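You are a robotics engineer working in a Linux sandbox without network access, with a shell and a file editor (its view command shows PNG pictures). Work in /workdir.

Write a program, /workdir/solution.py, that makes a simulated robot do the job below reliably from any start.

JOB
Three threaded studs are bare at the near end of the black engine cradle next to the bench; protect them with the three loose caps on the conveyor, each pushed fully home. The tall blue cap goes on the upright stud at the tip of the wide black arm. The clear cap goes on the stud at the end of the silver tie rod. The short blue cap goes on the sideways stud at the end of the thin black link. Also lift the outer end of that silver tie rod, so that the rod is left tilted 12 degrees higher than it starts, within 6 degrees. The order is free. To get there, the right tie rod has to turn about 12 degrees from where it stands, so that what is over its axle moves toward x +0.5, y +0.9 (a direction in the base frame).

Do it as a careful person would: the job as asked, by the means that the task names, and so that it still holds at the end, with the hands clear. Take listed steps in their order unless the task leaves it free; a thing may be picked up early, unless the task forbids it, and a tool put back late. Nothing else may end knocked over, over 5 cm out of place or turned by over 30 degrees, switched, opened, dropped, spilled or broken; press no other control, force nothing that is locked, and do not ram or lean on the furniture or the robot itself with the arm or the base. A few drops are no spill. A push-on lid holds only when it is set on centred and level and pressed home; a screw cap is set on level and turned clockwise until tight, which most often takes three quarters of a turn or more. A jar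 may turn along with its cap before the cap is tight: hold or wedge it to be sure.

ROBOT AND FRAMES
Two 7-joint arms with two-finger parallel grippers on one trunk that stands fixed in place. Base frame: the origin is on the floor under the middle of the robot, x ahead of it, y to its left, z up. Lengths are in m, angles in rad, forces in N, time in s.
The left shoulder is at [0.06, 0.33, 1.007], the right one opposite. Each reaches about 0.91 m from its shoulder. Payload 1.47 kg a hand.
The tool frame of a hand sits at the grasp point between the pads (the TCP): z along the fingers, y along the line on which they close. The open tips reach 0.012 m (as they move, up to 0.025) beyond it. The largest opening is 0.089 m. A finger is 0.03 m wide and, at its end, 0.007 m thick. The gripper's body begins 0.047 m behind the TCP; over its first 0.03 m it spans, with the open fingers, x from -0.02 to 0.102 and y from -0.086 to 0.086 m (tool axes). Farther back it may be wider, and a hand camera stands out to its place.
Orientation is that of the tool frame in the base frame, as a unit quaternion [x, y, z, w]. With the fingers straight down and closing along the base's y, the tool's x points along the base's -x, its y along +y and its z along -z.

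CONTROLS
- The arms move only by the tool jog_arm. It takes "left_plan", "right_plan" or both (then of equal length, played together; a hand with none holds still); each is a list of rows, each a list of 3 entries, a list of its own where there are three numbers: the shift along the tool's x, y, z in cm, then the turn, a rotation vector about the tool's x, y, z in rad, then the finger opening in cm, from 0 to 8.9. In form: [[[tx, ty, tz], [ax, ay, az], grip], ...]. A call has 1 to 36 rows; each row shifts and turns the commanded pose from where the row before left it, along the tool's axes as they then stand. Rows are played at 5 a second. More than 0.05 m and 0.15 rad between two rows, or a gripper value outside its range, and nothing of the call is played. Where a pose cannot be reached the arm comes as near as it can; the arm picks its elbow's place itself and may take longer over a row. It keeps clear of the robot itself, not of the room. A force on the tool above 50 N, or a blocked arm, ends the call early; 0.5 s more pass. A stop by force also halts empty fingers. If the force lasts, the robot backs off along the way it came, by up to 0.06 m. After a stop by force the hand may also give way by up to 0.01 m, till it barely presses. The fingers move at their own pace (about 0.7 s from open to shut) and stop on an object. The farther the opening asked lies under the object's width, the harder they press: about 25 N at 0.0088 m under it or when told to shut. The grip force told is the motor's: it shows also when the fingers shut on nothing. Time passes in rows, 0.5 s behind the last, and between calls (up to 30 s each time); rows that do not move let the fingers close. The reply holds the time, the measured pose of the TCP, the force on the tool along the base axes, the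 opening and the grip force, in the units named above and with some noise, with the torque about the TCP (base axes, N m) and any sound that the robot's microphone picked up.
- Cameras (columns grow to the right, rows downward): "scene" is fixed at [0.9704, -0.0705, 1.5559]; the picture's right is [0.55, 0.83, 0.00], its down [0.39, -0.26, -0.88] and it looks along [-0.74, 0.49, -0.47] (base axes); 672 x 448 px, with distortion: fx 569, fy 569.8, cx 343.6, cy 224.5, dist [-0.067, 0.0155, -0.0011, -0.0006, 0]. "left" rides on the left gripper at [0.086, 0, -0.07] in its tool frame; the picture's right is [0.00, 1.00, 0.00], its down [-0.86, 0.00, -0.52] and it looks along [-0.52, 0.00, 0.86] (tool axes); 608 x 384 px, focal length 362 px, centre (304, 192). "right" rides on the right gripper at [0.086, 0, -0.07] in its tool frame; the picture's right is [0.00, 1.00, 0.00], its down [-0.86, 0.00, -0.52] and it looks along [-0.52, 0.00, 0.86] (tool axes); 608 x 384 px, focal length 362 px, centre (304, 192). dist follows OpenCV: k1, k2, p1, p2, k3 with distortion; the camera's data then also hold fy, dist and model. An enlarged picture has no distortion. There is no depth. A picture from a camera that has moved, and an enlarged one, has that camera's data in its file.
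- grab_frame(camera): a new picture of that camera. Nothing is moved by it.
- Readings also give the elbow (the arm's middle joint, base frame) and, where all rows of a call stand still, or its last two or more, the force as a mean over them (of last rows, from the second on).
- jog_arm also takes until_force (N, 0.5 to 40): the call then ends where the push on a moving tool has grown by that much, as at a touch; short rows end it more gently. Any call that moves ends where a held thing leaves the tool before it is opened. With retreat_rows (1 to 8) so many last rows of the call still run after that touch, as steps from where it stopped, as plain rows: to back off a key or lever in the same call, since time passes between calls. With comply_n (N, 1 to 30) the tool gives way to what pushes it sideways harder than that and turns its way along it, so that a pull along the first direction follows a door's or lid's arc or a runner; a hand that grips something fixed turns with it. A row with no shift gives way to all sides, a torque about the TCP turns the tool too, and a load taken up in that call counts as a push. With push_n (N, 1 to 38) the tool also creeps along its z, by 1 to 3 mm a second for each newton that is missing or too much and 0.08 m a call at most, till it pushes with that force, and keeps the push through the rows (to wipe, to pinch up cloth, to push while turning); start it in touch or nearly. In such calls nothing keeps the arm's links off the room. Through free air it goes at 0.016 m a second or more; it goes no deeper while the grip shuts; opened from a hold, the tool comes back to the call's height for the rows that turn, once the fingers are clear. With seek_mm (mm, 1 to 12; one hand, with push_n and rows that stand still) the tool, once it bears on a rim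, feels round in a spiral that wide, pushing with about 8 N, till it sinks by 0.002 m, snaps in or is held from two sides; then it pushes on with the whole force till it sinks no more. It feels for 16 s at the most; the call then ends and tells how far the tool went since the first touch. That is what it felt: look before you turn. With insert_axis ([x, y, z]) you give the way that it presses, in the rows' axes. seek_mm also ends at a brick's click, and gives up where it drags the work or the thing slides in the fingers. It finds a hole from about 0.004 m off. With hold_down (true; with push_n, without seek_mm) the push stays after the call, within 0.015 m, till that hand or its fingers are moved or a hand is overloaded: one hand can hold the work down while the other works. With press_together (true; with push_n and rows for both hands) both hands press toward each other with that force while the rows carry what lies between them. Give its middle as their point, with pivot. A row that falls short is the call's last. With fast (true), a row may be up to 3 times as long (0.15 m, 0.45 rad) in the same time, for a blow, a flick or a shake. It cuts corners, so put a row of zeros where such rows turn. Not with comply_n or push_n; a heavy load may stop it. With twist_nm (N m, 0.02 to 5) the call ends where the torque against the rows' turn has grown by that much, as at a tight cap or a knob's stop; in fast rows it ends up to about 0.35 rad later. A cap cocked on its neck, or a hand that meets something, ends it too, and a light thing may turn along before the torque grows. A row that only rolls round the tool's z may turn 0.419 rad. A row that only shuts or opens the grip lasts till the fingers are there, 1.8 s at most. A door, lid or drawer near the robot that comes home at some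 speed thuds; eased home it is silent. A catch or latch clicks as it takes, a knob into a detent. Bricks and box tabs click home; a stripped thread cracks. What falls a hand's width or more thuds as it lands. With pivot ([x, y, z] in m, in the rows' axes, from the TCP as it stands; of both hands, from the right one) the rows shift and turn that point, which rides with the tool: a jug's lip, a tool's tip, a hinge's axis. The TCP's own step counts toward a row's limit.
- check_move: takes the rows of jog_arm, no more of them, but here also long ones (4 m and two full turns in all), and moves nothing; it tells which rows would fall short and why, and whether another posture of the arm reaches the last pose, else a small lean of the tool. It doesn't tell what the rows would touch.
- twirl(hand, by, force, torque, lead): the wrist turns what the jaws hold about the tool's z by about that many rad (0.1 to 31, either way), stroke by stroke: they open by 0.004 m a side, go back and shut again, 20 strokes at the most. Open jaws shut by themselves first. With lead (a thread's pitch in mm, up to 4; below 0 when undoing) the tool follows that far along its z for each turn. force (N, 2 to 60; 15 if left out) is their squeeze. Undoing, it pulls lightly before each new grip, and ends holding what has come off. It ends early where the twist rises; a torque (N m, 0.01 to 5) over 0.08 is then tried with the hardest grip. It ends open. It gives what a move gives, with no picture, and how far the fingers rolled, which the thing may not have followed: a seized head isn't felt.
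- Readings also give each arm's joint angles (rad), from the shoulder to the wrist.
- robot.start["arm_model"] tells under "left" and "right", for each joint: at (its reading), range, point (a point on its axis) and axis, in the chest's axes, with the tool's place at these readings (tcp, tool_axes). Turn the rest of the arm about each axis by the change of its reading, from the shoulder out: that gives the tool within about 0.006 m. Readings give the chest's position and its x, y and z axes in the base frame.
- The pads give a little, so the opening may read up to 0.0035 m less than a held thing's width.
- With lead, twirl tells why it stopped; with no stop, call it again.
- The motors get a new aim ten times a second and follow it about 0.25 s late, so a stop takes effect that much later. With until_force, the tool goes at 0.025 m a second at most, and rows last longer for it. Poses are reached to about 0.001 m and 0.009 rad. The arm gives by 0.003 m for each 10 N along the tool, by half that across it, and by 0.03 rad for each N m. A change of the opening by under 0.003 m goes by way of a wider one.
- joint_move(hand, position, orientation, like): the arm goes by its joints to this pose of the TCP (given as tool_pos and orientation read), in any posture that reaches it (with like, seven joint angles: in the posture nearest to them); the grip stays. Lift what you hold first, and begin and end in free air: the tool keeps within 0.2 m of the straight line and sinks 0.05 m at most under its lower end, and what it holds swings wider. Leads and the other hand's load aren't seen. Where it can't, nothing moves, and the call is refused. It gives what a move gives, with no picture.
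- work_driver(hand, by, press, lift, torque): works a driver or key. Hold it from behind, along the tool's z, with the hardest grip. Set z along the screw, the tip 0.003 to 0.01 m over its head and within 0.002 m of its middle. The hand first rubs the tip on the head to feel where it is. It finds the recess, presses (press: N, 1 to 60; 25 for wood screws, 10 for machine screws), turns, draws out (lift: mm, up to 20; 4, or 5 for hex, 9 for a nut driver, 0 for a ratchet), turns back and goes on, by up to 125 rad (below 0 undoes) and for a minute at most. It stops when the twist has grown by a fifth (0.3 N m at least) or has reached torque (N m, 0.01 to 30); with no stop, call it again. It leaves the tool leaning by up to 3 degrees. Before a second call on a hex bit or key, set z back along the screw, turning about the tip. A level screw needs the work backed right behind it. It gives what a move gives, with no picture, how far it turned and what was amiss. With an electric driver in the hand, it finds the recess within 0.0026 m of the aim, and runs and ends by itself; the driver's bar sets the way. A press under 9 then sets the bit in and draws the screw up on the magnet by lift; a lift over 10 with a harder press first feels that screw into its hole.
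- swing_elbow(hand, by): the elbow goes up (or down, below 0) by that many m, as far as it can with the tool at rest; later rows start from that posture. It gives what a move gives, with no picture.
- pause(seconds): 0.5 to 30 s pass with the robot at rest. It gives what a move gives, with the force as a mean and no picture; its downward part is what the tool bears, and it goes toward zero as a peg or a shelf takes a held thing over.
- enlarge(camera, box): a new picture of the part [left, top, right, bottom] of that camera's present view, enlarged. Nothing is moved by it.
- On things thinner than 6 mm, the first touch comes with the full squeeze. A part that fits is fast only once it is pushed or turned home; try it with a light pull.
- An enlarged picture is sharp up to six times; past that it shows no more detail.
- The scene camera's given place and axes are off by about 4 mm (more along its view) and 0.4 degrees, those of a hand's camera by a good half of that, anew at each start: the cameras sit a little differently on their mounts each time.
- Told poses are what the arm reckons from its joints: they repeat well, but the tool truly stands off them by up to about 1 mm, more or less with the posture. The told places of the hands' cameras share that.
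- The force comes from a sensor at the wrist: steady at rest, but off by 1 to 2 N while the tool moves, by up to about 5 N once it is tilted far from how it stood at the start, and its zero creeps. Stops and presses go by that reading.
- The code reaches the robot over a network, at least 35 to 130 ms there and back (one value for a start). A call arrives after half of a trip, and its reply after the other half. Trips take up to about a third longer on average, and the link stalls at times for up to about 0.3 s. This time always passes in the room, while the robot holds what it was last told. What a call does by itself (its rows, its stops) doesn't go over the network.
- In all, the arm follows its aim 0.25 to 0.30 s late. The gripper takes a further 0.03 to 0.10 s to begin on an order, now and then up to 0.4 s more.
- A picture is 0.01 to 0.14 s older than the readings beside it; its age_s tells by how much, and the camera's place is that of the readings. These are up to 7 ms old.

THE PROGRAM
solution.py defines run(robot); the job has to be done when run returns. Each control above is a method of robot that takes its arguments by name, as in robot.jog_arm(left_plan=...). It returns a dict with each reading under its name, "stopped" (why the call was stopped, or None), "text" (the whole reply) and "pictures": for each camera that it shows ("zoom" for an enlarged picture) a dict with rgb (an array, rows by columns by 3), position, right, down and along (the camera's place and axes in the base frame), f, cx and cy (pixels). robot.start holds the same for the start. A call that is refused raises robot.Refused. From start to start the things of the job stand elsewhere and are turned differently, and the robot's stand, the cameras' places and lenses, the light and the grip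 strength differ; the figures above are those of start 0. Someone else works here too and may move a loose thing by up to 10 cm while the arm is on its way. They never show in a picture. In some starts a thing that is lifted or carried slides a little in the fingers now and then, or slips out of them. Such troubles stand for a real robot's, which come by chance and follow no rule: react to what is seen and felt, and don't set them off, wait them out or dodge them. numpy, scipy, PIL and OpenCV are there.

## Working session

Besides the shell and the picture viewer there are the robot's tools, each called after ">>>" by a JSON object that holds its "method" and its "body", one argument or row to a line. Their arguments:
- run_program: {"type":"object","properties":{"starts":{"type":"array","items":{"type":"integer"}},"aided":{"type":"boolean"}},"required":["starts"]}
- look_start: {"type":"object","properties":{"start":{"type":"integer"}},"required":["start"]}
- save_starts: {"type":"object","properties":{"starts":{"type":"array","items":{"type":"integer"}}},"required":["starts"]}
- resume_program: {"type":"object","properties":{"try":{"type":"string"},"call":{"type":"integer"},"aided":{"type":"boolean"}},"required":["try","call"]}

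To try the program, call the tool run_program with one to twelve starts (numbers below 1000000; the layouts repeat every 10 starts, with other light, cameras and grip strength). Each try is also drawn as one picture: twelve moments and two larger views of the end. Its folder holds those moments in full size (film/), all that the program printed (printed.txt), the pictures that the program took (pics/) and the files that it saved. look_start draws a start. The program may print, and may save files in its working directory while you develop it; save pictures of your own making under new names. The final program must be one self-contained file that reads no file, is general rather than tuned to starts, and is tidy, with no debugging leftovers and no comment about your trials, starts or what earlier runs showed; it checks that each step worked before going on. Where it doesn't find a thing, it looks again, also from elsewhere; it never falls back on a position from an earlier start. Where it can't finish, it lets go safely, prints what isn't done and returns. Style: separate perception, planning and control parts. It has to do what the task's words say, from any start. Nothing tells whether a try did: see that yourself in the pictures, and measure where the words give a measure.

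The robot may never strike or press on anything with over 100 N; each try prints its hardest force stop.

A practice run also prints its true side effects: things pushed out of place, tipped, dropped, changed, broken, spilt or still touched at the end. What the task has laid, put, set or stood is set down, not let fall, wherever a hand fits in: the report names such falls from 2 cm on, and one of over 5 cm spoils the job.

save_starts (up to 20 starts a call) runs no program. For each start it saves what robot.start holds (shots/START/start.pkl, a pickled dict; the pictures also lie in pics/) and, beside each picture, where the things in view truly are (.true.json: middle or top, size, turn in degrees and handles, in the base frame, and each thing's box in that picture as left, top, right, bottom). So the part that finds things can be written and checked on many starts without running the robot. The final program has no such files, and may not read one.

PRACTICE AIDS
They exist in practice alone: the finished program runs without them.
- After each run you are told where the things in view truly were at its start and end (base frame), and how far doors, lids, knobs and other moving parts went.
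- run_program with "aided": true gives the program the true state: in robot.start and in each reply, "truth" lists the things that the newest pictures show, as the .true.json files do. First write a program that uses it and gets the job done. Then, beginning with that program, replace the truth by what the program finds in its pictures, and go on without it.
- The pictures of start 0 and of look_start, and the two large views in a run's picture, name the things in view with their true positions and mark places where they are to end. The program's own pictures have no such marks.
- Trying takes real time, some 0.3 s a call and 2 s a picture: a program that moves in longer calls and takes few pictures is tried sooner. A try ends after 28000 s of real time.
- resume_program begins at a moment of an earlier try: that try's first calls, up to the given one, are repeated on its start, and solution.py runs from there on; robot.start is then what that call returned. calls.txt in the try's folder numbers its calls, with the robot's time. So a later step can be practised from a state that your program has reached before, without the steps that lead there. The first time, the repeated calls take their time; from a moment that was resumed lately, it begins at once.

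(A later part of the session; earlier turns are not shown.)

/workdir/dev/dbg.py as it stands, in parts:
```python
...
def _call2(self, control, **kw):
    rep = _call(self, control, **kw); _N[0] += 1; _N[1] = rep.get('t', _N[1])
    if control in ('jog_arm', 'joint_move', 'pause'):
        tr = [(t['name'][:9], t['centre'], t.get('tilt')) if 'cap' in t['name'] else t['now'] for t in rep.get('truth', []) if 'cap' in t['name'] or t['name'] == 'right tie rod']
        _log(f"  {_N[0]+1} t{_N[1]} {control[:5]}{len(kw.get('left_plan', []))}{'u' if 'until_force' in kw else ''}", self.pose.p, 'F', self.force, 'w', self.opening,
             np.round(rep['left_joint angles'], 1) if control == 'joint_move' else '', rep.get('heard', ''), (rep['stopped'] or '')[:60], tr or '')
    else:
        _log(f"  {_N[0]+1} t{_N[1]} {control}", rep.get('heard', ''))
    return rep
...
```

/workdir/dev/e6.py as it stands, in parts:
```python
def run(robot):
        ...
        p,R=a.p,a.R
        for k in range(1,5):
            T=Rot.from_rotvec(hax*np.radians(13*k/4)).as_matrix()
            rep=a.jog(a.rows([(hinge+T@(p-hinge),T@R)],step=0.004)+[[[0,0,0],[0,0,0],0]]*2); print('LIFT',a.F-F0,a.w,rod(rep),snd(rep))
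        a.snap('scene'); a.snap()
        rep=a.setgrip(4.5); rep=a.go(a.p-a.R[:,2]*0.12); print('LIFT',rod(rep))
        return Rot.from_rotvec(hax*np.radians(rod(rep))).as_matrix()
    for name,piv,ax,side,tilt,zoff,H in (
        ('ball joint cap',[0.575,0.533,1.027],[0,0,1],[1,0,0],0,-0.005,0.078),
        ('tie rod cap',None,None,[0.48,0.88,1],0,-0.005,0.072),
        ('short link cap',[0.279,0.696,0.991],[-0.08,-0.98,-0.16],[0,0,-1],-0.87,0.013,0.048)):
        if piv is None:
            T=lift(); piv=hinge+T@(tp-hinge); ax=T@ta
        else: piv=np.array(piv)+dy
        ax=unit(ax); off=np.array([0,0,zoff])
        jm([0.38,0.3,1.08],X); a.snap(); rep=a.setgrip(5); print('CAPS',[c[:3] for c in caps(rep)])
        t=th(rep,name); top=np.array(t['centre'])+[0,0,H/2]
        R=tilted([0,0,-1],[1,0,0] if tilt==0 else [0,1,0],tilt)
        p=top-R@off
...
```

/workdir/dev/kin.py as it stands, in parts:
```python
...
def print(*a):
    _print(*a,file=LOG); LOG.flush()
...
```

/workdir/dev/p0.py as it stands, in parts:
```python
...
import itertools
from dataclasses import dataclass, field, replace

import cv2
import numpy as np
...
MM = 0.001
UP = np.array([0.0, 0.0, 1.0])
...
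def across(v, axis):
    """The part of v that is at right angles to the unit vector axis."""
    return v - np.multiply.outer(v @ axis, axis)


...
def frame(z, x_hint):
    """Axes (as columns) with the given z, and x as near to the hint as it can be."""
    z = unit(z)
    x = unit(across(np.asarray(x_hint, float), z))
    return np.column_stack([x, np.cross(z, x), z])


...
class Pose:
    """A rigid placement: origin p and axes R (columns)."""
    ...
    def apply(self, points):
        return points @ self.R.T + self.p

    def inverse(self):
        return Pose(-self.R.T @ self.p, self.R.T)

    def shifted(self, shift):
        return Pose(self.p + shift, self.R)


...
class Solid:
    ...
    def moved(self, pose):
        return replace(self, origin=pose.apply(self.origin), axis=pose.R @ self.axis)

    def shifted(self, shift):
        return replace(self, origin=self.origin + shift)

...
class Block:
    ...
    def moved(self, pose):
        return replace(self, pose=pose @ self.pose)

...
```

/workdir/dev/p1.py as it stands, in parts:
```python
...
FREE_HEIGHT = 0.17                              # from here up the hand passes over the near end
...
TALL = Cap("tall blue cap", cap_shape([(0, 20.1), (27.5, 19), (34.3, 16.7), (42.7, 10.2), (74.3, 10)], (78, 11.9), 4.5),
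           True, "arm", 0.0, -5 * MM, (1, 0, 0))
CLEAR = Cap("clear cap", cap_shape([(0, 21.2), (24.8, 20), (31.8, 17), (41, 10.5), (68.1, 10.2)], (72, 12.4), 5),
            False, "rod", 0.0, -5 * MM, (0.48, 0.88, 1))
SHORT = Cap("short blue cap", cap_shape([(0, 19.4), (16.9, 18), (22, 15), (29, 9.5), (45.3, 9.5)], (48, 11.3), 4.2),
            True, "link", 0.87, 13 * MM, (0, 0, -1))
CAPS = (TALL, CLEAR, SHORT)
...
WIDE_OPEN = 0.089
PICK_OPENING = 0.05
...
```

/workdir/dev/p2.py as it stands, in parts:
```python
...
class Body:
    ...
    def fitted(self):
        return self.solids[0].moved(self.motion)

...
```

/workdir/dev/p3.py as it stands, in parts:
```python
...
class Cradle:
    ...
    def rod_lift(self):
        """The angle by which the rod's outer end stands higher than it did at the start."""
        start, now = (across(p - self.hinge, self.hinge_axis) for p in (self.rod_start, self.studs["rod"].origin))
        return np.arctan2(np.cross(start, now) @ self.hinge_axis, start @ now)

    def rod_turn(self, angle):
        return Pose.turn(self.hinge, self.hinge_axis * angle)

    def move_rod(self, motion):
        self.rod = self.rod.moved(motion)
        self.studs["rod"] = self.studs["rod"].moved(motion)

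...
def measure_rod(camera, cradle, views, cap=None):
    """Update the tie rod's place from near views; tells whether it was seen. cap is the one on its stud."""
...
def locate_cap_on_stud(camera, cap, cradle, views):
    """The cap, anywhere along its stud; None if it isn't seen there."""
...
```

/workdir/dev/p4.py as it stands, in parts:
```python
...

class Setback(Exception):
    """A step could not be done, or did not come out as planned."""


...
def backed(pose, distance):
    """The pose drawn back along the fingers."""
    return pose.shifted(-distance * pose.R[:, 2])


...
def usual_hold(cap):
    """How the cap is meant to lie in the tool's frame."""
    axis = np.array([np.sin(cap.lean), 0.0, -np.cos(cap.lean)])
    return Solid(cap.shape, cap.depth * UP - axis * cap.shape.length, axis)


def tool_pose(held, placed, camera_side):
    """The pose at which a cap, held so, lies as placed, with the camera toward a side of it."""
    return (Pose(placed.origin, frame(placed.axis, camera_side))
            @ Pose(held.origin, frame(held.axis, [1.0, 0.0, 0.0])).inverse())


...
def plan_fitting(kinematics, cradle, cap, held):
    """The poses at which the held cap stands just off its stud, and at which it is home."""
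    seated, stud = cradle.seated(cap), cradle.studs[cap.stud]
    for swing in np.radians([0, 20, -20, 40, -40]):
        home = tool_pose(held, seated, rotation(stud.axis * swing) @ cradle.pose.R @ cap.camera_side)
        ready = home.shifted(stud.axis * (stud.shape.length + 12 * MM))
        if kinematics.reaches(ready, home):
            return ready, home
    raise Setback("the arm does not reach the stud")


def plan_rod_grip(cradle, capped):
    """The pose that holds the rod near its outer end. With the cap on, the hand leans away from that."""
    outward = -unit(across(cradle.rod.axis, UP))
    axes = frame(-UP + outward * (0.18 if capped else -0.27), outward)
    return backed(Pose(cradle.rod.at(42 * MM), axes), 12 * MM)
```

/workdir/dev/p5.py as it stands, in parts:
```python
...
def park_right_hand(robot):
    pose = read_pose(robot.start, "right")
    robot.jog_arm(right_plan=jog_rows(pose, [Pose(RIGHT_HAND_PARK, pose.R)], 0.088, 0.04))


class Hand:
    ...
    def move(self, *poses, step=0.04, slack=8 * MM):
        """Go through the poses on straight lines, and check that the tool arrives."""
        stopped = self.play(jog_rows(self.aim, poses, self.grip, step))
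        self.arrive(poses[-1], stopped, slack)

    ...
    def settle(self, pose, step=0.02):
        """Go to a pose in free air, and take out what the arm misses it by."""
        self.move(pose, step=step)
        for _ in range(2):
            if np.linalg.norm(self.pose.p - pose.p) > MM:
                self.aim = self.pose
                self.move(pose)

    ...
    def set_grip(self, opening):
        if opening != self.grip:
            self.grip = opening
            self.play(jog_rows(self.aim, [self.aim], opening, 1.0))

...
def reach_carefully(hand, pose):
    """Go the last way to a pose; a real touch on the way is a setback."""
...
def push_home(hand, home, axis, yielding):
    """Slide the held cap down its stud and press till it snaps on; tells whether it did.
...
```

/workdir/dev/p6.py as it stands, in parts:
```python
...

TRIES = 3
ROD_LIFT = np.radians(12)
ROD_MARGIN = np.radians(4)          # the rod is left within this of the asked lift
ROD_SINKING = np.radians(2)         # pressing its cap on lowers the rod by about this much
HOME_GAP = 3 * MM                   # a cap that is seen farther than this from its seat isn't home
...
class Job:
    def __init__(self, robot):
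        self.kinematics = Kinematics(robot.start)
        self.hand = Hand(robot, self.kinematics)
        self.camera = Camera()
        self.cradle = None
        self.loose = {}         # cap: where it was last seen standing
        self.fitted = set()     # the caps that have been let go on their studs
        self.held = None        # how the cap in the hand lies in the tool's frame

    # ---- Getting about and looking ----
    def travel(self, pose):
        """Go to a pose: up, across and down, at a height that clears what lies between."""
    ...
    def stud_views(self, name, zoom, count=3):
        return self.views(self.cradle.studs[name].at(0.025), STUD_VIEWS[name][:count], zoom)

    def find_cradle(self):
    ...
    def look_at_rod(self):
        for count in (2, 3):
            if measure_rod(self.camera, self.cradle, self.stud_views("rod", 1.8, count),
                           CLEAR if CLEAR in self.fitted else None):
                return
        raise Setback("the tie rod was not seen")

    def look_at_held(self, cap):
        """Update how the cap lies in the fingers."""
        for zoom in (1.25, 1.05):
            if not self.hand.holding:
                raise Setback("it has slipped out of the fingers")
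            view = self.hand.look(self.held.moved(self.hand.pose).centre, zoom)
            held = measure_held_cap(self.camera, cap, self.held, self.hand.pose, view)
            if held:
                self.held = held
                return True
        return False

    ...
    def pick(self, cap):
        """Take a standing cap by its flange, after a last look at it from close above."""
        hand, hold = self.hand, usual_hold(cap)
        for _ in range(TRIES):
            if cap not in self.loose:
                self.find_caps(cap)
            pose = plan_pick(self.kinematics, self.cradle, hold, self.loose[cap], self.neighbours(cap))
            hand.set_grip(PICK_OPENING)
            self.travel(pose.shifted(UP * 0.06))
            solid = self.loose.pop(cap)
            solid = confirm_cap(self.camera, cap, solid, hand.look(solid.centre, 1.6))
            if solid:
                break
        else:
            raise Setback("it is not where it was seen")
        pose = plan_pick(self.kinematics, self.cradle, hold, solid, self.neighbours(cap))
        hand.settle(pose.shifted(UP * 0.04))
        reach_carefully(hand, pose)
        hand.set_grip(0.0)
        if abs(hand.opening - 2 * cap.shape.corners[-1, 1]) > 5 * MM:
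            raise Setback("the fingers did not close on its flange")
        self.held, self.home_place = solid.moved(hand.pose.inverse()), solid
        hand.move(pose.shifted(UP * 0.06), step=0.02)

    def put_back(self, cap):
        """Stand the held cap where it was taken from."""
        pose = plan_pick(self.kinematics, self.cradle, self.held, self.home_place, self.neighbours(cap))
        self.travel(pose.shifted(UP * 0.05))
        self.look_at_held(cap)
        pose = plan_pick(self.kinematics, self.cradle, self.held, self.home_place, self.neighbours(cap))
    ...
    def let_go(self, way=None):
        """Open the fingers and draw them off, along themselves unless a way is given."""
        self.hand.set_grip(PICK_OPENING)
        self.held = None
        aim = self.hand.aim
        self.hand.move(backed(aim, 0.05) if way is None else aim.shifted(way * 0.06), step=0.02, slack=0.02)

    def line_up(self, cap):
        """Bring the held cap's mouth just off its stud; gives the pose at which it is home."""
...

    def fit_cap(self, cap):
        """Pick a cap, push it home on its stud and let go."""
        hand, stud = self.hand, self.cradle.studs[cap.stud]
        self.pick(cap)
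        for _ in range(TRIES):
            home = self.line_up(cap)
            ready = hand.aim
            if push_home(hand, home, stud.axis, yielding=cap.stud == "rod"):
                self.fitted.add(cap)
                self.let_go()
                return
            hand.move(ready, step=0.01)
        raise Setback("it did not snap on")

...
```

```bash
cd /workdir; cut -c1-230 runs/010_start3/log.txt | grep -v "joint0" | sed -e "s/('ball join/('B/; s/('tie rod c/('T/; s/('short lin/('L/" | cut -c1-200
```

```text
JOB work
JOB find_cradle
  3 t7.9 grab_frame 
  5 t11.7 grab_frame 
SEE locate_cradle  [0.5766 0.5326 1.0221] -0.16 [0.5766 0.5326 1.0221] [ 0. -0.  1.] [0.4157 0.6078 0.9402] [-0.211 -0.693  0.689] [0.2816 0.697  0.9857] [-0.08  -0.985 -0.151] sup [0.6, 0.43, 0.49, 0
  7 t24.3 jog_a1 [0.5309 0.4553 1.155 ] F [ 0.1 -0.2  0.3] w 0.0888    [-0.1, ('L', [0.327, 0.42, 0.799], 0), ('T', [0.327, 0.32, 0.811], 0)]
  8 t24.3 enlarge 
  9 t25.1 jog_a1 [0.5314 0.4553 1.1916] F [-0.2 -0.1  0.1] w 0.0888    [-0.1, ('L', [0.327, 0.42, 0.799], 0)]
  11 t31.5 jog_a1 [0.5041 0.5746 1.16  ] F [ 0.5 -0.2  0.3] w 0.0888    [-0.1, ('L', [0.327, 0.42, 0.799], 0)]
  12 t31.5 enlarge 
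  13 t32.5 jog_a1 [0.5041 0.5743 1.1924] F [-0.1 -0.1  0.6] w 0.0888    [-0.1]
  15 t37.4 jog_a2 [0.4874 0.5764 1.1188] F [ 0.2  0.3 -0.2] w 0.0888    [-0.1, ('L', [0.327, 0.42, 0.799], 0), ('T', [0.327, 0.32, 0.811], 0)]
  16 t37.4 enlarge 
  17 t38.6 jog_a2 [0.4878 0.577  1.1925] F [0.  0.4 0.3] w 0.0888    [-0.1]
  19 t42.3 jog_a2 [0.4014 0.6387 1.13  ] F [-0.2  0.   0.2] w 0.0888    [-0.1, ('L', [0.327, 0.42, 0.799], 0)]
  20 t42.3 enlarge 
  21 t43.4 jog_a2 [0.4018 0.6389 1.1915] F [ 0.  -0.1 -0.3] w 0.0888    [-0.1]
  23 t46.3 jog_a3 [0.3185 0.624  1.1088] F [0.3 0.  0.5] w 0.0888    [-0.1, ('L', [0.327, 0.42, 0.799], 0), ('T', [0.327, 0.32, 0.811], 0)]
  24 t46.3 enlarge 
  25 t47.6 jog_a3 [0.3185 0.6244 1.1914] F [ 0.3  0.2 -0.1] w 0.0888    [-0.1, ('L', [0.327, 0.42, 0.799], 0)]
  27 t52.8 jog_a2 [0.3417 0.6555 1.139 ] F [0.5 0.  0.2] w 0.0888    [-0.1, ('L', [0.327, 0.42, 0.799], 0)]
  28 t52.8 enlarge 
  29 t53.9 jog_a2 [0.3413 0.6558 1.1918] F [0.2 0.3 0. ] w 0.0888    [-0.1]
  31 t59.8 jog_a2 [0.2335 0.645  1.1223] F [ 0.1 -0.5  0. ] w 0.0888    [-0.1, ('L', [0.327, 0.42, 0.799], 0)]
  32 t59.8 enlarge 
  33 t60.9 jog_a2 [0.2336 0.6456 1.1916] F [0.1 0.2 0.2] w 0.0888    [-0.1]
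  35 t68.3 jog_a2 [0.2796 0.6319 1.1267] F [-0.1  0.   0.5] w 0.0888    [-0.1, ('L', [0.327, 0.42, 0.799], 0)]
  36 t68.3 enlarge 
SEE measure_cradle  [0.5753 0.5324 1.0269] -0.04 [0.5753 0.5324 1.0269] [ 0.001 -0.003  1.   ] [0.4148 0.6074 0.9451] [-0.209 -0.694  0.688] [0.2803 0.6961 0.9902] [-0.075 -0.987 -0.142] sup [0.92, 0.
    mount [-0.0965  1.8039  1.2193] [-0.1708 -0.0047  0.0067]
JOB fit_cap tall blue cap
JOB pick tall blue cap
JOB find_caps tall blue cap
  37 t69.9 jog_a2 [0.2794 0.6323 1.1966] F [0.6 0.1 0.4] w 0.0888    [-0.1]
  39 t75.1 jog_a5 [0.4628 0.3021 0.9985] F [ 0.  -0.2  0.4] w 0.0888    [-0.1, ('T', [0.327, 0.32, 0.811], 0), ('B', [0.327, 0.22, 0.814], 0), ('L', [0.327, 0.42, 0.799], 0)]
  40 t75.1 grab_frame 
  41 t76.0 jog_a1 [0.4631 0.3023 1.0068] F [ 0.  -0.2 -0.2] w 0.0888    [-0.1, ('T', [0.327, 0.32, 0.811], 0), ('B', [0.327, 0.22, 0.814], 0), ('L', [0.327, 0.42, 0.799], 0)]
  43 t77.4 grab_frame 
  45 t79.7 grab_frame 
SEE locate_standing_cap tall blue cap [0.3277 0.2198 0.7754] [0. 0. 1.] sup [0.76, 0.45, 0.76, 0.41, 0.41, 0.45, 0.38, 0.4, 0.26, 0.31]  1.7s
SEE locate_standing_cap clear cap [0.3271 0.3194 0.7752] [0. 0. 1.] sup [0.54, 0.67, 0.54, 0.33, 0.34, 0.67, 0.29, 0.33, 0.3, 0.67]  1.7s
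SEE locate_standing_cap short blue cap [0.3271 0.4196 0.7754] [0. 0. 1.] sup [0.79, 0.79, 0.54, 0.44, 0.79, 0.44, 0.54, 0.39, 0.46, 0.38]  1.6s
  46 t86.1 jog_a1 [0.3705 0.3363 1.0651] F [0.4 0.  0.5] w 0.0499    [-0.1, ('T', [0.327, 0.32, 0.811], 0), ('L', [0.327, 0.42, 0.799], 0), ('B', [0.327, 0.22, 0.814], 0)]
  48 t88.6 jog_a3 [0.3271 0.2195 0.9085] F [-0.1  0.   0.1] w 0.0499    [-0.1, ('B', [0.327, 0.22, 0.814], 0), ('T', [0.327, 0.32, 0.811], 0), ('L', [0.327, 0.42, 0.799], 0)]
  49 t88.6 enlarge 
SEE confirm_cap tall blue cap [0.3279 0.2202 0.7751] [0. 0. 1.] sup [0.89, 0.89]  0.1s
  50 t89.8 jog_a2 [0.328  0.2205 0.8878] F [ 0.2 -0.4 -0.1] w 0.0499    [-0.1, ('B', [0.327, 0.22, 0.814], 0), ('T', [0.327, 0.32, 0.811], 0), ('L', [0.327, 0.42, 0.799], 0)]
  51 t90.8 pause0 [0.3277 0.2203 0.8882] F [ 0.2 -0.1  0.2] w 0.0499    [-0.1, ('B', [0.327, 0.22, 0.814], 0), ('T', [0.327, 0.32, 0.811], 0), ('L', [0.327, 0.42, 0.799], 0)]
  52 t93.0 jog_a5u [0.328  0.2202 0.8481] F [ 0.2 -0.2  0.1] w 0.0499    [-0.1, ('B', [0.327, 0.22, 0.814], 0), ('T', [0.327, 0.32, 0.811], 0), ('L', [0.327, 0.42, 0.799], 0)]
  53 t94.2 jog_a1 [0.328  0.2203 0.8481] F [0.2 0.  0.2] w 0.0216    [-0.1, ('B', [0.327, 0.221, 0.814], 0), ('T', [0.327, 0.32, 0.811], 0), ('L', [0.327, 0.42, 0.799], 0)]
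  54 t95.6 jog_a4 [0.3275 0.2202 0.908 ] F [ 0.  -0.1 -0.1] w 0.0216    [-0.1, ('B', [0.327, 0.221, 0.874], 0), ('T', [0.327, 0.32, 0.811], 0), ('L', [0.327, 0.42, 0.799], 0)]
JOB line_up tall blue cap
  55 t95.6 enlarge 
SEE measure_held_cap tall blue cap [-0.0001 -0.0012  0.0738] [-0.007  0.015 -1.   ] sup [0.87, 0.87, 0.85, 0.64]  0.4s
  56 t98.5 jog_a8 [0.3273 0.2205 1.1965] F [ 0.4 -0.2 -0.2] w 0.0216    [-0.1, ('B', [0.327, 0.221, 1.163], 0), ('T', [0.327, 0.32, 0.811], 0), ('L', [0.327, 0.42, 0.799], 0)]
  58 t102.0 jog_a1 [0.5749 0.5313 1.1851] F [-0.5 -0.7  1.2] w 0.0216    [-0.1, ('B', [0.574, 0.531, 1.151], 0)]
  59 t102.0 enlarge 
SEE measure_held_cap tall blue cap [ 0.0008 -0.0005  0.0745] [-0.014  0.006 -1.   ] sup [0.88, 0.88, 0.86, 0.87]  0.4s
  60 t104.1 jog_a1 [0.5757 0.5325 1.184 ] F [-0.1 -0.2 -0.1] w 0.0216    [-0.1, ('B', [0.574, 0.533, 1.15], 1)]
  61 t105.1 pause0 [0.5757 0.5324 1.184 ] F [ 0.1 -0.2 -0.3] w 0.0216    [-0.1, ('B', [0.574, 0.533, 1.15], 1)]
  62 t109.1 jog_a17u [0.5762 0.5316 1.1013] F [0.1 0.3 1.5] w 0.0216    [-0.1, ('B', [0.575, 0.532, 1.067], 1), ('L', [0.327, 0.42, 0.799], 0), ('T', [0.327, 0.32, 0.811], 0)]
  63 t110.2 pause0 [0.5762 0.5316 1.1012] F [0.2 0.  2.1] w 0.0216    [-0.1, ('B', [0.575, 0.532, 1.067], 1), ('L', [0.327, 0.42, 0.799], 0), ('T', [0.327, 0.32, 0.811], 0)]
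  64 t111.0 jog_a1 [0.5761 0.5321 1.1003] F [0.6 0.5 2.9] w 0.0216  snap  [-0.1, ('B', [0.575, 0.533, 1.066], 0), ('L', [0.327, 0.42, 0.799], 0), ('T', [0.327, 0.32, 0.811], 0)]
  65 t112.1 pause0 [0.5761 0.5321 1.1003] F [0.4 0.7 2.6] w 0.0216    [-0.2, ('B', [0.575, 0.533, 1.066], 0), ('L', [0.327, 0.42, 0.799], 0), ('T', [0.327, 0.32, 0.811], 0)]
JOB let_go
  66 t113.2 jog_a1 [0.5761 0.5319 1.0993] F [-0.2 -0.4  0. ] w 0.0496    [-0.2, ('B', [0.575, 0.533, 1.066], 0), ('L', [0.327, 0.42, 0.799], 0), ('T', [0.327, 0.32, 0.811], 0)]
  67 t114.4 jog_a3 [0.5765 0.5319 1.1482] F [-0.1  0.  -0.4] w 0.0496    [-0.2, ('B', [0.575, 0.533, 1.066], 0), ('L', [0.327, 0.42, 0.799], 0)]
JOB lift_rod 
JOB look_at_rod
  68 t115.6 jog_a1 [0.5764 0.5318 1.1486] F [-0.2 -0.1  0.1] w 0.0888    [-0.2, ('B', [0.575, 0.533, 1.066], 0), ('L', [0.327, 0.42, 0.799], 0)]
  69 t116.6 jog_a2 [0.5586 0.5248 1.1963] F [-0.1 -0.2 -0.4] w 0.0888    [-0.2, ('B', [0.575, 0.533, 1.066], 0)]
  71 t118.9 jog_a2 [0.4867 0.5765 1.1237] F [ 0.2  0.  -0.2] w 0.0888    [-0.2, ('B', [0.575, 0.533, 1.066], 0), ('L', [0.327, 0.42, 0.799], 0), ('T', [0.327, 0.32, 0.811], 0)]
  72 t118.9 enlarge 
  73 t120.1 jog_a2 [0.4871 0.5764 1.1974] F [ 0.2  0.3 -0.2] w 0.0888    [-0.2, ('B', [0.575, 0.533, 1.066], 0)]
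  75 t123.7 jog_a2 [0.4012 0.639  1.1352] F [ 0.1 -0.3  0.1] w 0.0888    [-0.2, ('B', [0.575, 0.533, 1.066], 0), ('L', [0.327, 0.42, 0.799], 0)]
  76 t123.7 enlarge 
SEE measure_rod  True sup [0.81] lift -0.2 0.1s
  77 t125.1 jog_a1 [0.4013 0.6391 1.1351] F [ 0.2 -0.3  0. ] w 0.0451    [-0.2, ('B', [0.575, 0.533, 1.066], 0), ('L', [0.327, 0.42, 0.799], 0)]
  78 t126.1 jog_a2 [0.4011 0.6389 1.1969] F [ 0.4  0.  -0.2] w 0.0451    [-0.2, ('B', [0.575, 0.533, 1.066], 0)]
  80 t132.3 jog_a4 [0.4197 0.6227 1.0586] F [-0.1 -0.5  0. ] w 0.0451    [-0.2, ('B', [0.575, 0.533, 1.066], 0), ('L', [0.327, 0.42, 0.799], 0), ('T', [0.327, 0.32, 0.811], 0)]
  81 t133.5 jog_a3 [0.4253 0.6353 1.0102] F [ 0.  -0.2  0. ] w 0.0451    [-0.2, ('B', [0.575, 0.533, 1.066], 0), ('L', [0.327, 0.42, 0.799], 0), ('T', [0.327, 0.32, 0.811], 0)]
  82 t134.6 pause0 [0.4252 0.6349 1.0102] F [ 0.  -0.3 -0.1] w 0.0451    [-0.2, ('B', [0.575, 0.533, 1.066], 0), ('L', [0.327, 0.42, 0.799], 0), ('T', [0.327, 0.32, 0.811], 0)]
  83 t136.8 jog_a4u [0.4292 0.644  0.9713] F [ 0.  -0.4 -0.2] w 0.0451    [-0.2, ('B', [0.575, 0.533, 1.066], 0), ('L', [0.327, 0.42, 0.799], 0), ('T', [0.327, 0.32, 0.811], 0)]
  84 t137.9 jog_a1 [0.4292 0.6442 0.9713] F [ 0.1 -0.1  0.1] w 0.0179    [-0.2, ('B', [0.575, 0.533, 1.066], 0), ('L', [0.327, 0.42, 0.799], 0), ('T', [0.327, 0.32, 0.811], 0)]
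  85 t141.7 jog_a16 [0.4205 0.6281 1.0085] F [  6.7   8.4 -13.4] w 0.0179    [11.5, ('B', [0.575, 0.533, 1.066], 0), ('L', [0.327, 0.42, 0.799], 0), ('T', [0.327, 0.32, 0.811], 0)]
JOB let_go
  86 t143.8 jog_a1 [0.4205 0.6281 1.0085] F [ 0.4 -0.2 -0.3] w 0.0496    [11.5, ('B', [0.575, 0.533, 1.066], 0), ('L', [0.327, 0.42, 0.799], 0), ('T', [0.327, 0.32, 0.811], 0)]
  87 t144.9 jog_a3 [0.4207 0.6243 1.0659] F [ 0.2 -0.1 -0.7] w 0.0496    [11.5, ('B', [0.575, 0.533, 1.066], 0), ('L', [0.327, 0.42, 0.799], 0), ('T', [0.327, 0.32, 0.811], 0)]
JOB look_at_rod
  88 t146.1 jog_a1 [0.4206 0.6246 1.0656] F [ 0.1 -0.2 -0.1] w 0.0883    [11.5, ('B', [0.575, 0.533, 1.066], 0), ('L', [0.327, 0.42, 0.799], 0), ('T', [0.327, 0.32, 0.811], 0)]
  89 t147.5 jog_a4 [0.4204 0.6247 1.1971] F [-0.3  0.4 -0.2] w 0.0883    [11.5, ('B', [0.575, 0.533, 1.066], 0)]
  91 t151.4 jog_a1 [0.4767 0.5574 1.1822] F [ 0.2  0.  -0.1] w 0.0883    [11.5, ('B', [0.575, 0.533, 1.066], 0), ('L', [0.327, 0.42, 0.799], 0)]
  92 t151.4 enlarge 
  93 t152.3 jog_a1 [0.477  0.5575 1.1966] F [ 0.   0.3 -0.2] w 0.0883    [11.5, ('B', [0.575, 0.533, 1.066], 0)]
  95 t155.8 jog_a1 [0.3908 0.6194 1.193 ] F [-0.3 -0.2 -0.2] w 0.0883    [11.5, ('B', [0.575, 0.533, 1.066], 0)]
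  96 t155.8 enlarge 
SEE measure_rod  True sup [0.81] lift 11.5 0.1s
  97 t157.2 jog_a1 [0.3908 0.6196 1.1931] F [ 0.1  0.1 -0.2] w 0.0448    [11.5, ('B', [0.575, 0.533, 1.066], 0)]
  99 t163.2 jog_a3 [0.4097 0.6052 1.0945] F [-0.3 -0.2  0.2] w 0.0448    [11.5, ('B', [0.575, 0.533, 1.066], 0), ('L', [0.327, 0.42, 0.799], 0), ('T', [0.327, 0.32, 0.811], 0)]
  100 t164.4 jog_a3 [0.4149 0.6171 1.0456] F [-0.2 -0.2  0.2] w 0.0448    [11.5, ('B', [0.575, 0.533, 1.066], 0), ('L', [0.327, 0.42, 0.799], 0), ('T', [0.327, 0.32, 0.811], 0)]
  101 t165.5 pause0 [0.4151 0.6169 1.0458] F [-0.1 -0.2  0.3] w 0.0448    [11.5, ('B', [0.575, 0.533, 1.066], 0), ('L', [0.327, 0.42, 0.799], 0), ('T', [0.327, 0.32, 0.811], 0)]
  102 t167.7 jog_a5u [0.4199 0.6265 1.0067] F [-0.3 -0.4 -0.1] w 0.0448    [11.5, ('B', [0.575, 0.533, 1.066], 0), ('L', [0.327, 0.42, 0.799], 0), ('T', [0.327, 0.32, 0.811], 0)]
  103 t168.8 jog_a1 [0.4199 0.6264 1.0066] F [-0.3  0.  -0.1] w 0.0179    [11.4, ('B', [0.575, 0.533, 1.066], 0), ('L', [0.327, 0.42, 0.799], 0), ('T', [0.327, 0.32, 0.811], 0)]
  104 t170.2 jog_a4 [0.4196 0.6266 1.0074] F [  9.2   9.4 -12.8] w 0.0179    [11.5, ('B', [0.575, 0.533, 1.066], 0), ('L', [0.327, 0.42, 0.799], 0), ('T', [0.327, 0.32, 0.811], 0)]
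JOB let_go
  105 t172.3 jog_a1 [0.4196 0.6266 1.0074] F [-0.2 -0.1  0.1] w 0.0496    [11.5, ('B', [0.575, 0.533, 1.066], 0), ('L', [0.327, 0.42, 0.799], 0), ('T', [0.327, 0.32, 0.811], 0)]
  106 t173.5 jog_a3 [0.4137 0.6128 1.0645] F [ 0.   0.1 -0.1] w 0.0496    [11.5, ('B', [0.575, 0.533, 1.066], 0), ('L', [0.327, 0.42, 0.799], 0), ('T', [0.327, 0.32, 0.811], 0)]
JOB look_at_rod
  107 t174.7 jog_a1 [0.4134 0.6143 1.0646] F [ 0.1 -0.2 -0.2] w 0.0883    [11.5, ('B', [0.575, 0.533, 1.066], 0), ('L', [0.327, 0.42, 0.799], 0), ('T', [0.327, 0.32, 0.811], 0)]
  108 t176.1 jog_a4 [0.4131 0.6132 1.1965] F [ 0.2  0.  -0.2] w 0.0883    [11.5, ('B', [0.575, 0.533, 1.066], 0)]
  110 t179.8 jog_a1 [0.4761 0.5574 1.1824] F [0.  0.  0.3] w 0.0883    [11.5, ('B', [0.575, 0.533, 1.066], 0), ('L', [0.327, 0.42, 0.799], 0)]
  111 t179.8 enlarge 
  112 t180.7 jog_a1 [0.4767 0.5574 1.1961] F [ 0.  -0.2 -0.2] w 0.0883    [11.5, ('B', [0.575, 0.533, 1.066], 0)]
  114 t184.2 jog_a1 [0.3907 0.6199 1.193 ] F [-0.1 -0.1  0. ] w 0.0883    [11.5, ('B', [0.575, 0.533, 1.066], 0)]
  115 t184.2 enlarge 
SEE measure_rod  True sup [0.81] lift 11.5 0.1s
  116 t185.6 jog_a1 [0.3907 0.6199 1.1928] F [ 0.  -0.6  0. ] w 0.0448    [11.5, ('B', [0.575, 0.533, 1.066], 0)]
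  118 t192.0 jog_a3 [0.4101 0.6048 1.0943] F [-0.1 -0.2  0.1] w 0.0448    [11.5, ('B', [0.575, 0.533, 1.066], 0), ('L', [0.327, 0.42, 0.799], 0), ('T', [0.327, 0.32, 0.811], 0)]
  119 t193.2 jog_a3 [0.4157 0.6167 1.046 ] F [-0.1 -0.6  0.2] w 0.0448    [11.5, ('B', [0.575, 0.533, 1.066], 0), ('L', [0.327, 0.42, 0.799], 0), ('T', [0.327, 0.32, 0.811], 0)]
  120 t194.2 pause0 [0.4157 0.6166 1.0459] F [-0.2 -0.5  0. ] w 0.0448    [11.5, ('B', [0.575, 0.533, 1.066], 0), ('L', [0.327, 0.42, 0.799], 0), ('T', [0.327, 0.32, 0.811], 0)]
  121 t196.4 jog_a5u [0.4199 0.6264 1.0076] F [-0.1 -0.1  0.1] w 0.0448    [11.5, ('B', [0.575, 0.533, 1.066], 0), ('L', [0.327, 0.42, 0.799], 0), ('T', [0.327, 0.32, 0.811], 0)]
  122 t197.6 jog_a1 [0.4199 0.6262 1.0074] F [-0.3  0.1  0.1] w 0.0179    [11.5, ('B', [0.575, 0.533, 1.066], 0), ('L', [0.327, 0.42, 0.799], 0), ('T', [0.327, 0.32, 0.811], 0)]
  123 t199.0 jog_a4 [0.4199 0.6263 1.0079] F [  9.    8.7 -11.8] w 0.0179    [11.5, ('B', [0.575, 0.533, 1.066], 0), ('L', [0.327, 0.42, 0.799], 0), ('T', [0.327, 0.32, 0.811], 0)]
JOB let_go
  124 t200.8 jog_a1 [0.4199 0.6263 1.0079] F [-0.1 -0.1  0.2] w 0.0496    [11.5, ('B', [0.575, 0.533, 1.066], 0), ('L', [0.327, 0.42, 0.799], 0), ('T', [0.327, 0.32, 0.811], 0)]
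  125 t202.0 jog_a3 [0.4137 0.6132 1.0644] F [-0.1  0.  -0.4] w 0.0496    [11.5, ('B', [0.575, 0.533, 1.066], 0), ('L', [0.327, 0.42, 0.799], 0), ('T', [0.327, 0.32, 0.811], 0)]
SETBACK lift_rod it does not stay where it is put
SETBACK work it does not stay where it is put
```

```bash
cd /workdir/dev
python - <<'E'
s=open('p3.py').read()
s=s.replace('''        start, now = (across(p - self.hinge, self.hinge_axis) for p in (self.rod_start, self.studs["rod"].origin))
        return np.arctan2(np.cross(start, now) @ self.hinge_axis, start @ now)
''','''        return self.hinge_angle(self.rod_start, self.studs["rod"].origin)

    def hinge_angle(self, before, after):
        """The turn about the rod's hinge from one point to another."""
        before, after = (across(point - self.hinge, self.hinge_axis) for point in (before, after))
        return np.arctan2(np.cross(before, after) @ self.hinge_axis, before @ after)
''')
open('p3.py','w').write(s)
s=open('p5.py').read()
s=s.rstrip()+'''


def turn_rod(hand, cradle, angle):
    """Turn the gripped rod about its hinge, making up for what the arm gives; returns the turn made."""
    grip, start = hand.aim, hand.pose.p
    asked = made = 0.0
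    for _ in range(5):
        further = np.clip(asked + angle - made, angle - np.radians(6), angle + np.radians(6))
        hand.move(*(cradle.rod_turn(a) @ grip for a in np.linspace(asked, further, 4)[1:]), step=4 * MM, slack=0.03)
        asked, made = further, cradle.hinge_angle(start, hand.pose.p)
        if abs(angle - made) < np.radians(0.4) or np.linalg.norm(hand.force) > 30:
            break
    return made


'''
open('p5.py','w').write(s)
s=open('p6.py').read()
a=s.index('    def fit_cap(self, cap):')
s=s[:a]+'''    def regrip(self, cap, solid):
        """Take hold of a cap that sits on its stud; gives the pose at which it is home."""
        hand, stud = self.hand, self.cradle.studs[cap.stud]
        _, home = plan_fitting(self.kinematics, self.cradle, cap, usual_hold(cap))
        pose = tool_pose(usual_hold(cap), solid, home.R[:, 0])
        hand.set_grip(PICK_OPENING)
        self.travel(backed(pose, 0.05))
        self.grasp(cap, solid, pose)
        return home

    def cap_stud(self, cap):
        """Push a cap home on its stud and let go of it."""
        hand = self.hand
        on_stud = self.look_at_stud(cap) if cap in self.handled else None
        self.handled.add(cap)
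        home = self.regrip(cap, on_stud) if on_stud else self.pick(cap)
        self.fitted.discard(cap)
        for _ in range(TRIES):
            home = home or self.line_up(cap)
            stud = self.cradle.studs[cap.stud]
            if push_home(hand, home, stud.axis, yielding=cap.stud == "rod"):
                self.fitted.add(cap)
                self.let_go()
                return
            if not hand.holding:
                raise Setback("it has slipped out of the fingers")
            hand.move(home.shifted(stud.axis * (stud.shape.length + STAND_OFF)), step=0.01, slack=0.02)
            home = None
        raise Setback("it did not snap on")

    # ---- The tie rod ----

    def lift_rod(self):
        """Turn the rod about its hinge till it stands as high as is asked."""
        hand, cradle = self.hand, self.cradle
        capped = CLEAR in self.fitted
        for _ in range(TRIES):
            self.look_at_rod()
            angle = ROD_LIFT + (0.0 if capped else ROD_SINKING) - cradle.rod_lift
            if abs(angle) < np.radians(1.5):
                return
            grip = plan_rod_grip(cradle, capped)
            hand.set_grip(PICK_OPENING)
            self.travel(backed(grip, 0.09))
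            hand.settle(backed(grip, 0.04))
            reach_carefully(hand, grip)
            hand.set_grip(0.0)
            if abs(hand.opening - 2 * cradle.rod.shape.width) > 4 * MM:
                raise Setback("the fingers did not close on it")
            cradle.move_rod(cradle.rod_turn(turn_rod(hand, cradle, angle)))
            self.let_go()
        raise Setback("it does not stay where it is put")

    # ---- The whole ----

    def recover(self):
        """Empty the hand after a setback: a cap goes back to its place, anything else is let go."""
        cap = self.carried
        if cap and self.hand.holding and cap in self.taken_from:
            self.put_back(cap)
        elif self.hand.grip < WIDE_OPEN:
            self.let_go()

    def attempt(self, step):
        for _ in range(TRIES):
            try:
                return self.lift_rod() if step is ROD_STEP else self.cap_stud(step)
            except Setback as setback:
                print(f"{step.name}: {setback}")
                self.recover()

    def inspect(self):
        """Look at all the work; gives the steps that aren't done."""
        undone = []
        for cap in CAPS:
            solid = self.look_at_stud(cap)
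            gap = (solid.origin - self.cradle.studs[cap.stud].origin) @ solid.axis if solid else np.inf
            if gap > HOME_GAP or cap not in self.fitted:
                undone.append(cap)
        if abs(self.cradle.rod_lift - ROD_LIFT) > ROD_MARGIN:
            undone.append(ROD_STEP)
        return undone

    def work(self):
        self.find_cradle()
        for _ in range(TRIES):
            for step in self.undone:
                self.attempt(step)
            self.undone = self.inspect()
            if not self.undone:
                break

    def withdraw(self):
        """Leave the hand open, well clear of the work."""
        self.recover()
        if self.cradle:
            rest = self.cradle.pose.apply(np.array([-0.2, -0.25, FREE_HEIGHT + 0.03]))
            self.travel(Pose(rest, frame(-UP, [1.0, 0.0, 0.0])))


def run(robot):
    park_right_hand(robot)
    job = Job(robot)
    for stage in (job.work, job.withdraw):
        try:
            stage()
        except Setback as setback:
            print(f"stopped: {setback}")
    if job.undone:
        print("not done:", ", ".join(step.name for step in job.undone))
    else:
        print(f"done: three caps are home, and the tie rod is {np.degrees(job.cradle.rod_lift):.1f} degrees higher")
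'''
s=s.replace('''        self.held = None        # how the cap in the hand lies in the tool's frame
''','''        self.handled = set()    # the caps that may be anywhere, because the hand has gone for them
        self.taken_from = {}    # cap: where it stood when it was picked
        self.carried = None     # the cap in the hand
        self.held = None        # how that lies in the tool's frame
        self.undone = [TALL, ROD_STEP, CLEAR, SHORT]
''')
s=s.replace('''TRIES = 3
''','''TRIES = 3
ROD_STEP = SimpleNamespace(name="lifting the tie rod")
''')
s=s.replace('''        hand.settle(pose.shifted(UP * 0.04))
        reach_carefully(hand, pose)
        hand.set_grip(0.0)
        if abs(hand.opening - 2 * cap.shape.corners[-1, 1]) > 5 * MM:
            raise Setback("the fingers did not close on its flange")
        self.held, self.home_place = solid.moved(hand.pose.inverse()), solid
        hand.move(pose.shifted(UP * 0.06), step=0.02)
''','''        hand.settle(pose.shifted(UP * 0.04))
        self.grasp(cap, solid, pose)
        self.taken_from[cap] = solid
        hand.move(pose.shifted(UP * 0.06), step=0.02)

    def grasp(self, cap, solid, pose):
        hand = self.hand
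        reach_carefully(hand, pose)
        hand.set_grip(0.0)
        if abs(hand.opening - 2 * cap.shape.corners[-1, 1]) > 5 * MM:
            raise Setback("the fingers did not close on its flange")
        self.carried, self.held = cap, solid.moved(hand.pose.inverse())
''')
s=s.replace("self.home_place","self.taken_from[cap]").replace("        self.held = None\n        aim","        self.carried = None\n        aim")
s=s.replace('''    def look_at_held(self, cap):''','''    def look_at_stud(self, cap):
        """The cap, if it is seen on its stud."""
        for count in (2, 3):
            views = self.stud_views(cap.stud, 1.8, count)
            if cap.stud == "rod" and not measure_rod(self.camera, self.cradle, views, cap):
                measure_rod(self.camera, self.cradle, views)
            solid = locate_cap_on_stud(self.camera, cap, self.cradle, views)
            if solid or cap not in self.fitted:
                return solid
        self.fitted.discard(cap)
        return None

    def look_at_held(self, cap):''')
open('p6.py','w').write(s)
s=open('p4.py').read().replace("(stud.shape.length + 12 * MM)","(stud.shape.length + STAND_OFF)").replace('''class Setback(''','''STAND_OFF = 12 * MM     # between a cap's mouth and its stud's tip, where the two are lined up


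class Setback(''',1); open('p4.py','w').write(s)
s=open('p0.py').read().replace("from dataclasses import dataclass, field, replace\n","from dataclasses import dataclass, field, replace\nfrom types import SimpleNamespace\n"); open('p0.py','w').write(s)
s=open('dbg.py').read()
s=s.replace("(t['name'][:9], t['centre'], t.get('tilt')) if","t['name'][0]+str(t['centre']).replace(' ','')+str(t.get('tilt')) if").replace("tr or '')","*tr)").replace("'jog_arm', 'joint_move', 'pause'):","'jog_arm', 'joint_move', 'pause'):")
open('dbg.py','w').write(s)
E
./build.sh dbg.py
cat > brief.sh <<'E'
#!/bin/bash
for d in "$@"; do echo "== $d"; grep -E "^(SEE|SETBACK)|snap|pop|thud|stopped" $d/log.txt | sed -e 's/SEE //; s/ \+/ /g; s/stopped in row/STOP/; s/(left hand): the force on the tool changed.*//' | cut -c1-${W:-170}; done
E
chmod +x brief.sh
```

```text
(no output)
```

>>> {"method": "run_program", "body": {
  "starts": [3,7],
  "aided": true
}}

```text
start 3: the program ran to its end; ended at 1187 s after 858 calls; force stops 0; side effects: none; picture: runs/011_start3/film.png
truly, at the start (base frame, m): right ball joint stud middle [0.575, 0.533, 1.043], turned to -0.0 degrees (shut -180.0, open 180.0); right tie rod stud middle [0.411, 0.598, 0.954], turned to 0.0 degrees (shut -180.0, open 180.0); right link stud middle [0.278, 0.683, 0.989], turned to 0.0 degrees (shut -180.0, open 180.0); right tie rod middle [0.443, 0.674, 0.98], turned to -0.1 degrees (shut 0.0, open 20.0); right stabiliser link middle [0.398, 0.704, 1.046], turned to -0.0 degrees (shut 0.0, open 70.0); right control arm middle [0.564, 0.725, 1.018], turned to -0.1 degrees (shut 0.0, open 14.0)
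truly, at the end (base frame, m): right tie rod stud middle [0.406, 0.59, 0.972], turned to 0.0 degrees (shut -180.0, open 180.0); right link stud middle [0.278, 0.683, 0.989], turned to -0.0 degrees (shut -180.0, open 180.0); right tie rod middle [0.439, 0.667, 0.991], turned to 4.7 degrees (shut 0.0, open 20.0); ball joint cap middle [0.575, 0.533, 1.066], turned -90.0 degrees; tie rod cap middle [0.402, 0.575, 0.99], turned 13.0 degrees
truly, parts that move: right ball joint stud turns from -180 (shut) to 180 (open) degrees: -0 at the start, -0 to -0 on the way, -0 at the end; right tie rod stud turns from -180 (shut) to 180 (open) degrees: 0 at the start, 0 to 0 on the way, 0 at the end; right link stud turns from -180 (shut) to 180 (open) degrees: 0 at the start, 0 to 0 on the way, -0 at the end; right tie rod turns from 0 (shut) to 20 (open) degrees: -0.1 at the start, -0.2 to 13.5 on the way, 4.7 at the end; right stabiliser link turns from 0 (shut) to 70 (open) degrees: -0 at the start, -0 to -0 on the way, -0 at the end; right control arm turns from 0 (shut) to 14 (open) degrees: -0.1 at the start, -0.1 to -0.1 on the way, -0.1 at the end
clear cap: it did not snap on
short blue cap: it is not where it was seen
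short blue cap: it is not where it was seen
short blue cap: it is not where it was seen
short blue cap: it is not where it was seen
short blue cap: it is not where it was seen
short blue cap: it is not where it was seen
lifting the tie rod: the hand met something on its way
lifting the tie rod: the hand met something on its way
lifting the tie rod: the hand met something on its way
short blue cap: it is not where it was seen
short blue cap: it is not where it was seen
short blue cap: it is not where it was seen
lifting the tie rod: the hand met something on its way
lifting the tie rod: the hand met something on its way
lifting the tie rod: the hand met something on its way
not done: short blue cap, lifting the tie rod

start 7: the program ran to its end; ended at 894 s after 636 calls; force stops 0; side effects: none; picture: runs/011_start7/film.png
truly, at the start (base frame, m): right ball joint stud middle [0.575, 0.483, 1.043], turned to -0.0 degrees (shut -180.0, open 180.0); right tie rod stud middle [0.411, 0.548, 0.954], turned to 0.0 degrees (shut -180.0, open 180.0); right link stud middle [0.278, 0.633, 0.989], turned to 0.0 degrees (shut -180.0, open 180.0); right tie rod middle [0.443, 0.624, 0.98], turned to -0.1 degrees (shut 0.0, open 20.0); right stabiliser link middle [0.398, 0.654, 1.046], turned to -0.0 degrees (shut 0.0, open 70.0)
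truly, at the end (base frame, m): right tie rod stud middle [0.402, 0.529, 1.003], turned to -0.0 degrees (shut -180.0, open 180.0); right link stud middle [0.278, 0.633, 0.989], turned to 0.0 degrees (shut -180.0, open 180.0); right tie rod middle [0.435, 0.608, 1.011], turned to 12.3 degrees (shut 0.0, open 20.0); tie rod cap middle [0.398, 0.516, 1.023], turned -22.0 degrees; ball joint cap middle [0.575, 0.483, 1.066], turned -90.0 degrees
truly, parts that move: right ball joint stud turns from -180 (shut) to 180 (open) degrees: -0 at the start, -0 to -0 on the way, -0 at the end; right tie rod stud turns from -180 (shut) to 180 (open) degrees: 0 at the start, 0 to 0 on the way, -0 at the end; right link stud turns from -180 (shut) to 180 (open) degrees: 0 at the start, 0 to 0 on the way, 0 at the end; right tie rod turns from 0 (shut) to 20 (open) degrees: -0.1 at the start, -0.3 to 13.7 on the way, 12.3 at the end; right stabiliser link turns from 0 (shut) to 70 (open) degrees: -0 at the start, -0 to -0 on the way, -0 at the end; right control arm turns from 0 (shut) to 14 (open) degrees: -0.1 at the start, -0.1 to -0.1 on the way, -0.1 at the end
short blue cap: it is not where it was seen
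short blue cap: it is not where it was seen
short blue cap: it is not where it was seen
short blue cap: it is not where it was seen
short blue cap: it is not where it was seen
short blue cap: it is not where it was seen
short blue cap: it is not where it was seen
short blue cap: it is not where it was seen
short blue cap: it is not where it was seen
not done: short blue cap
```

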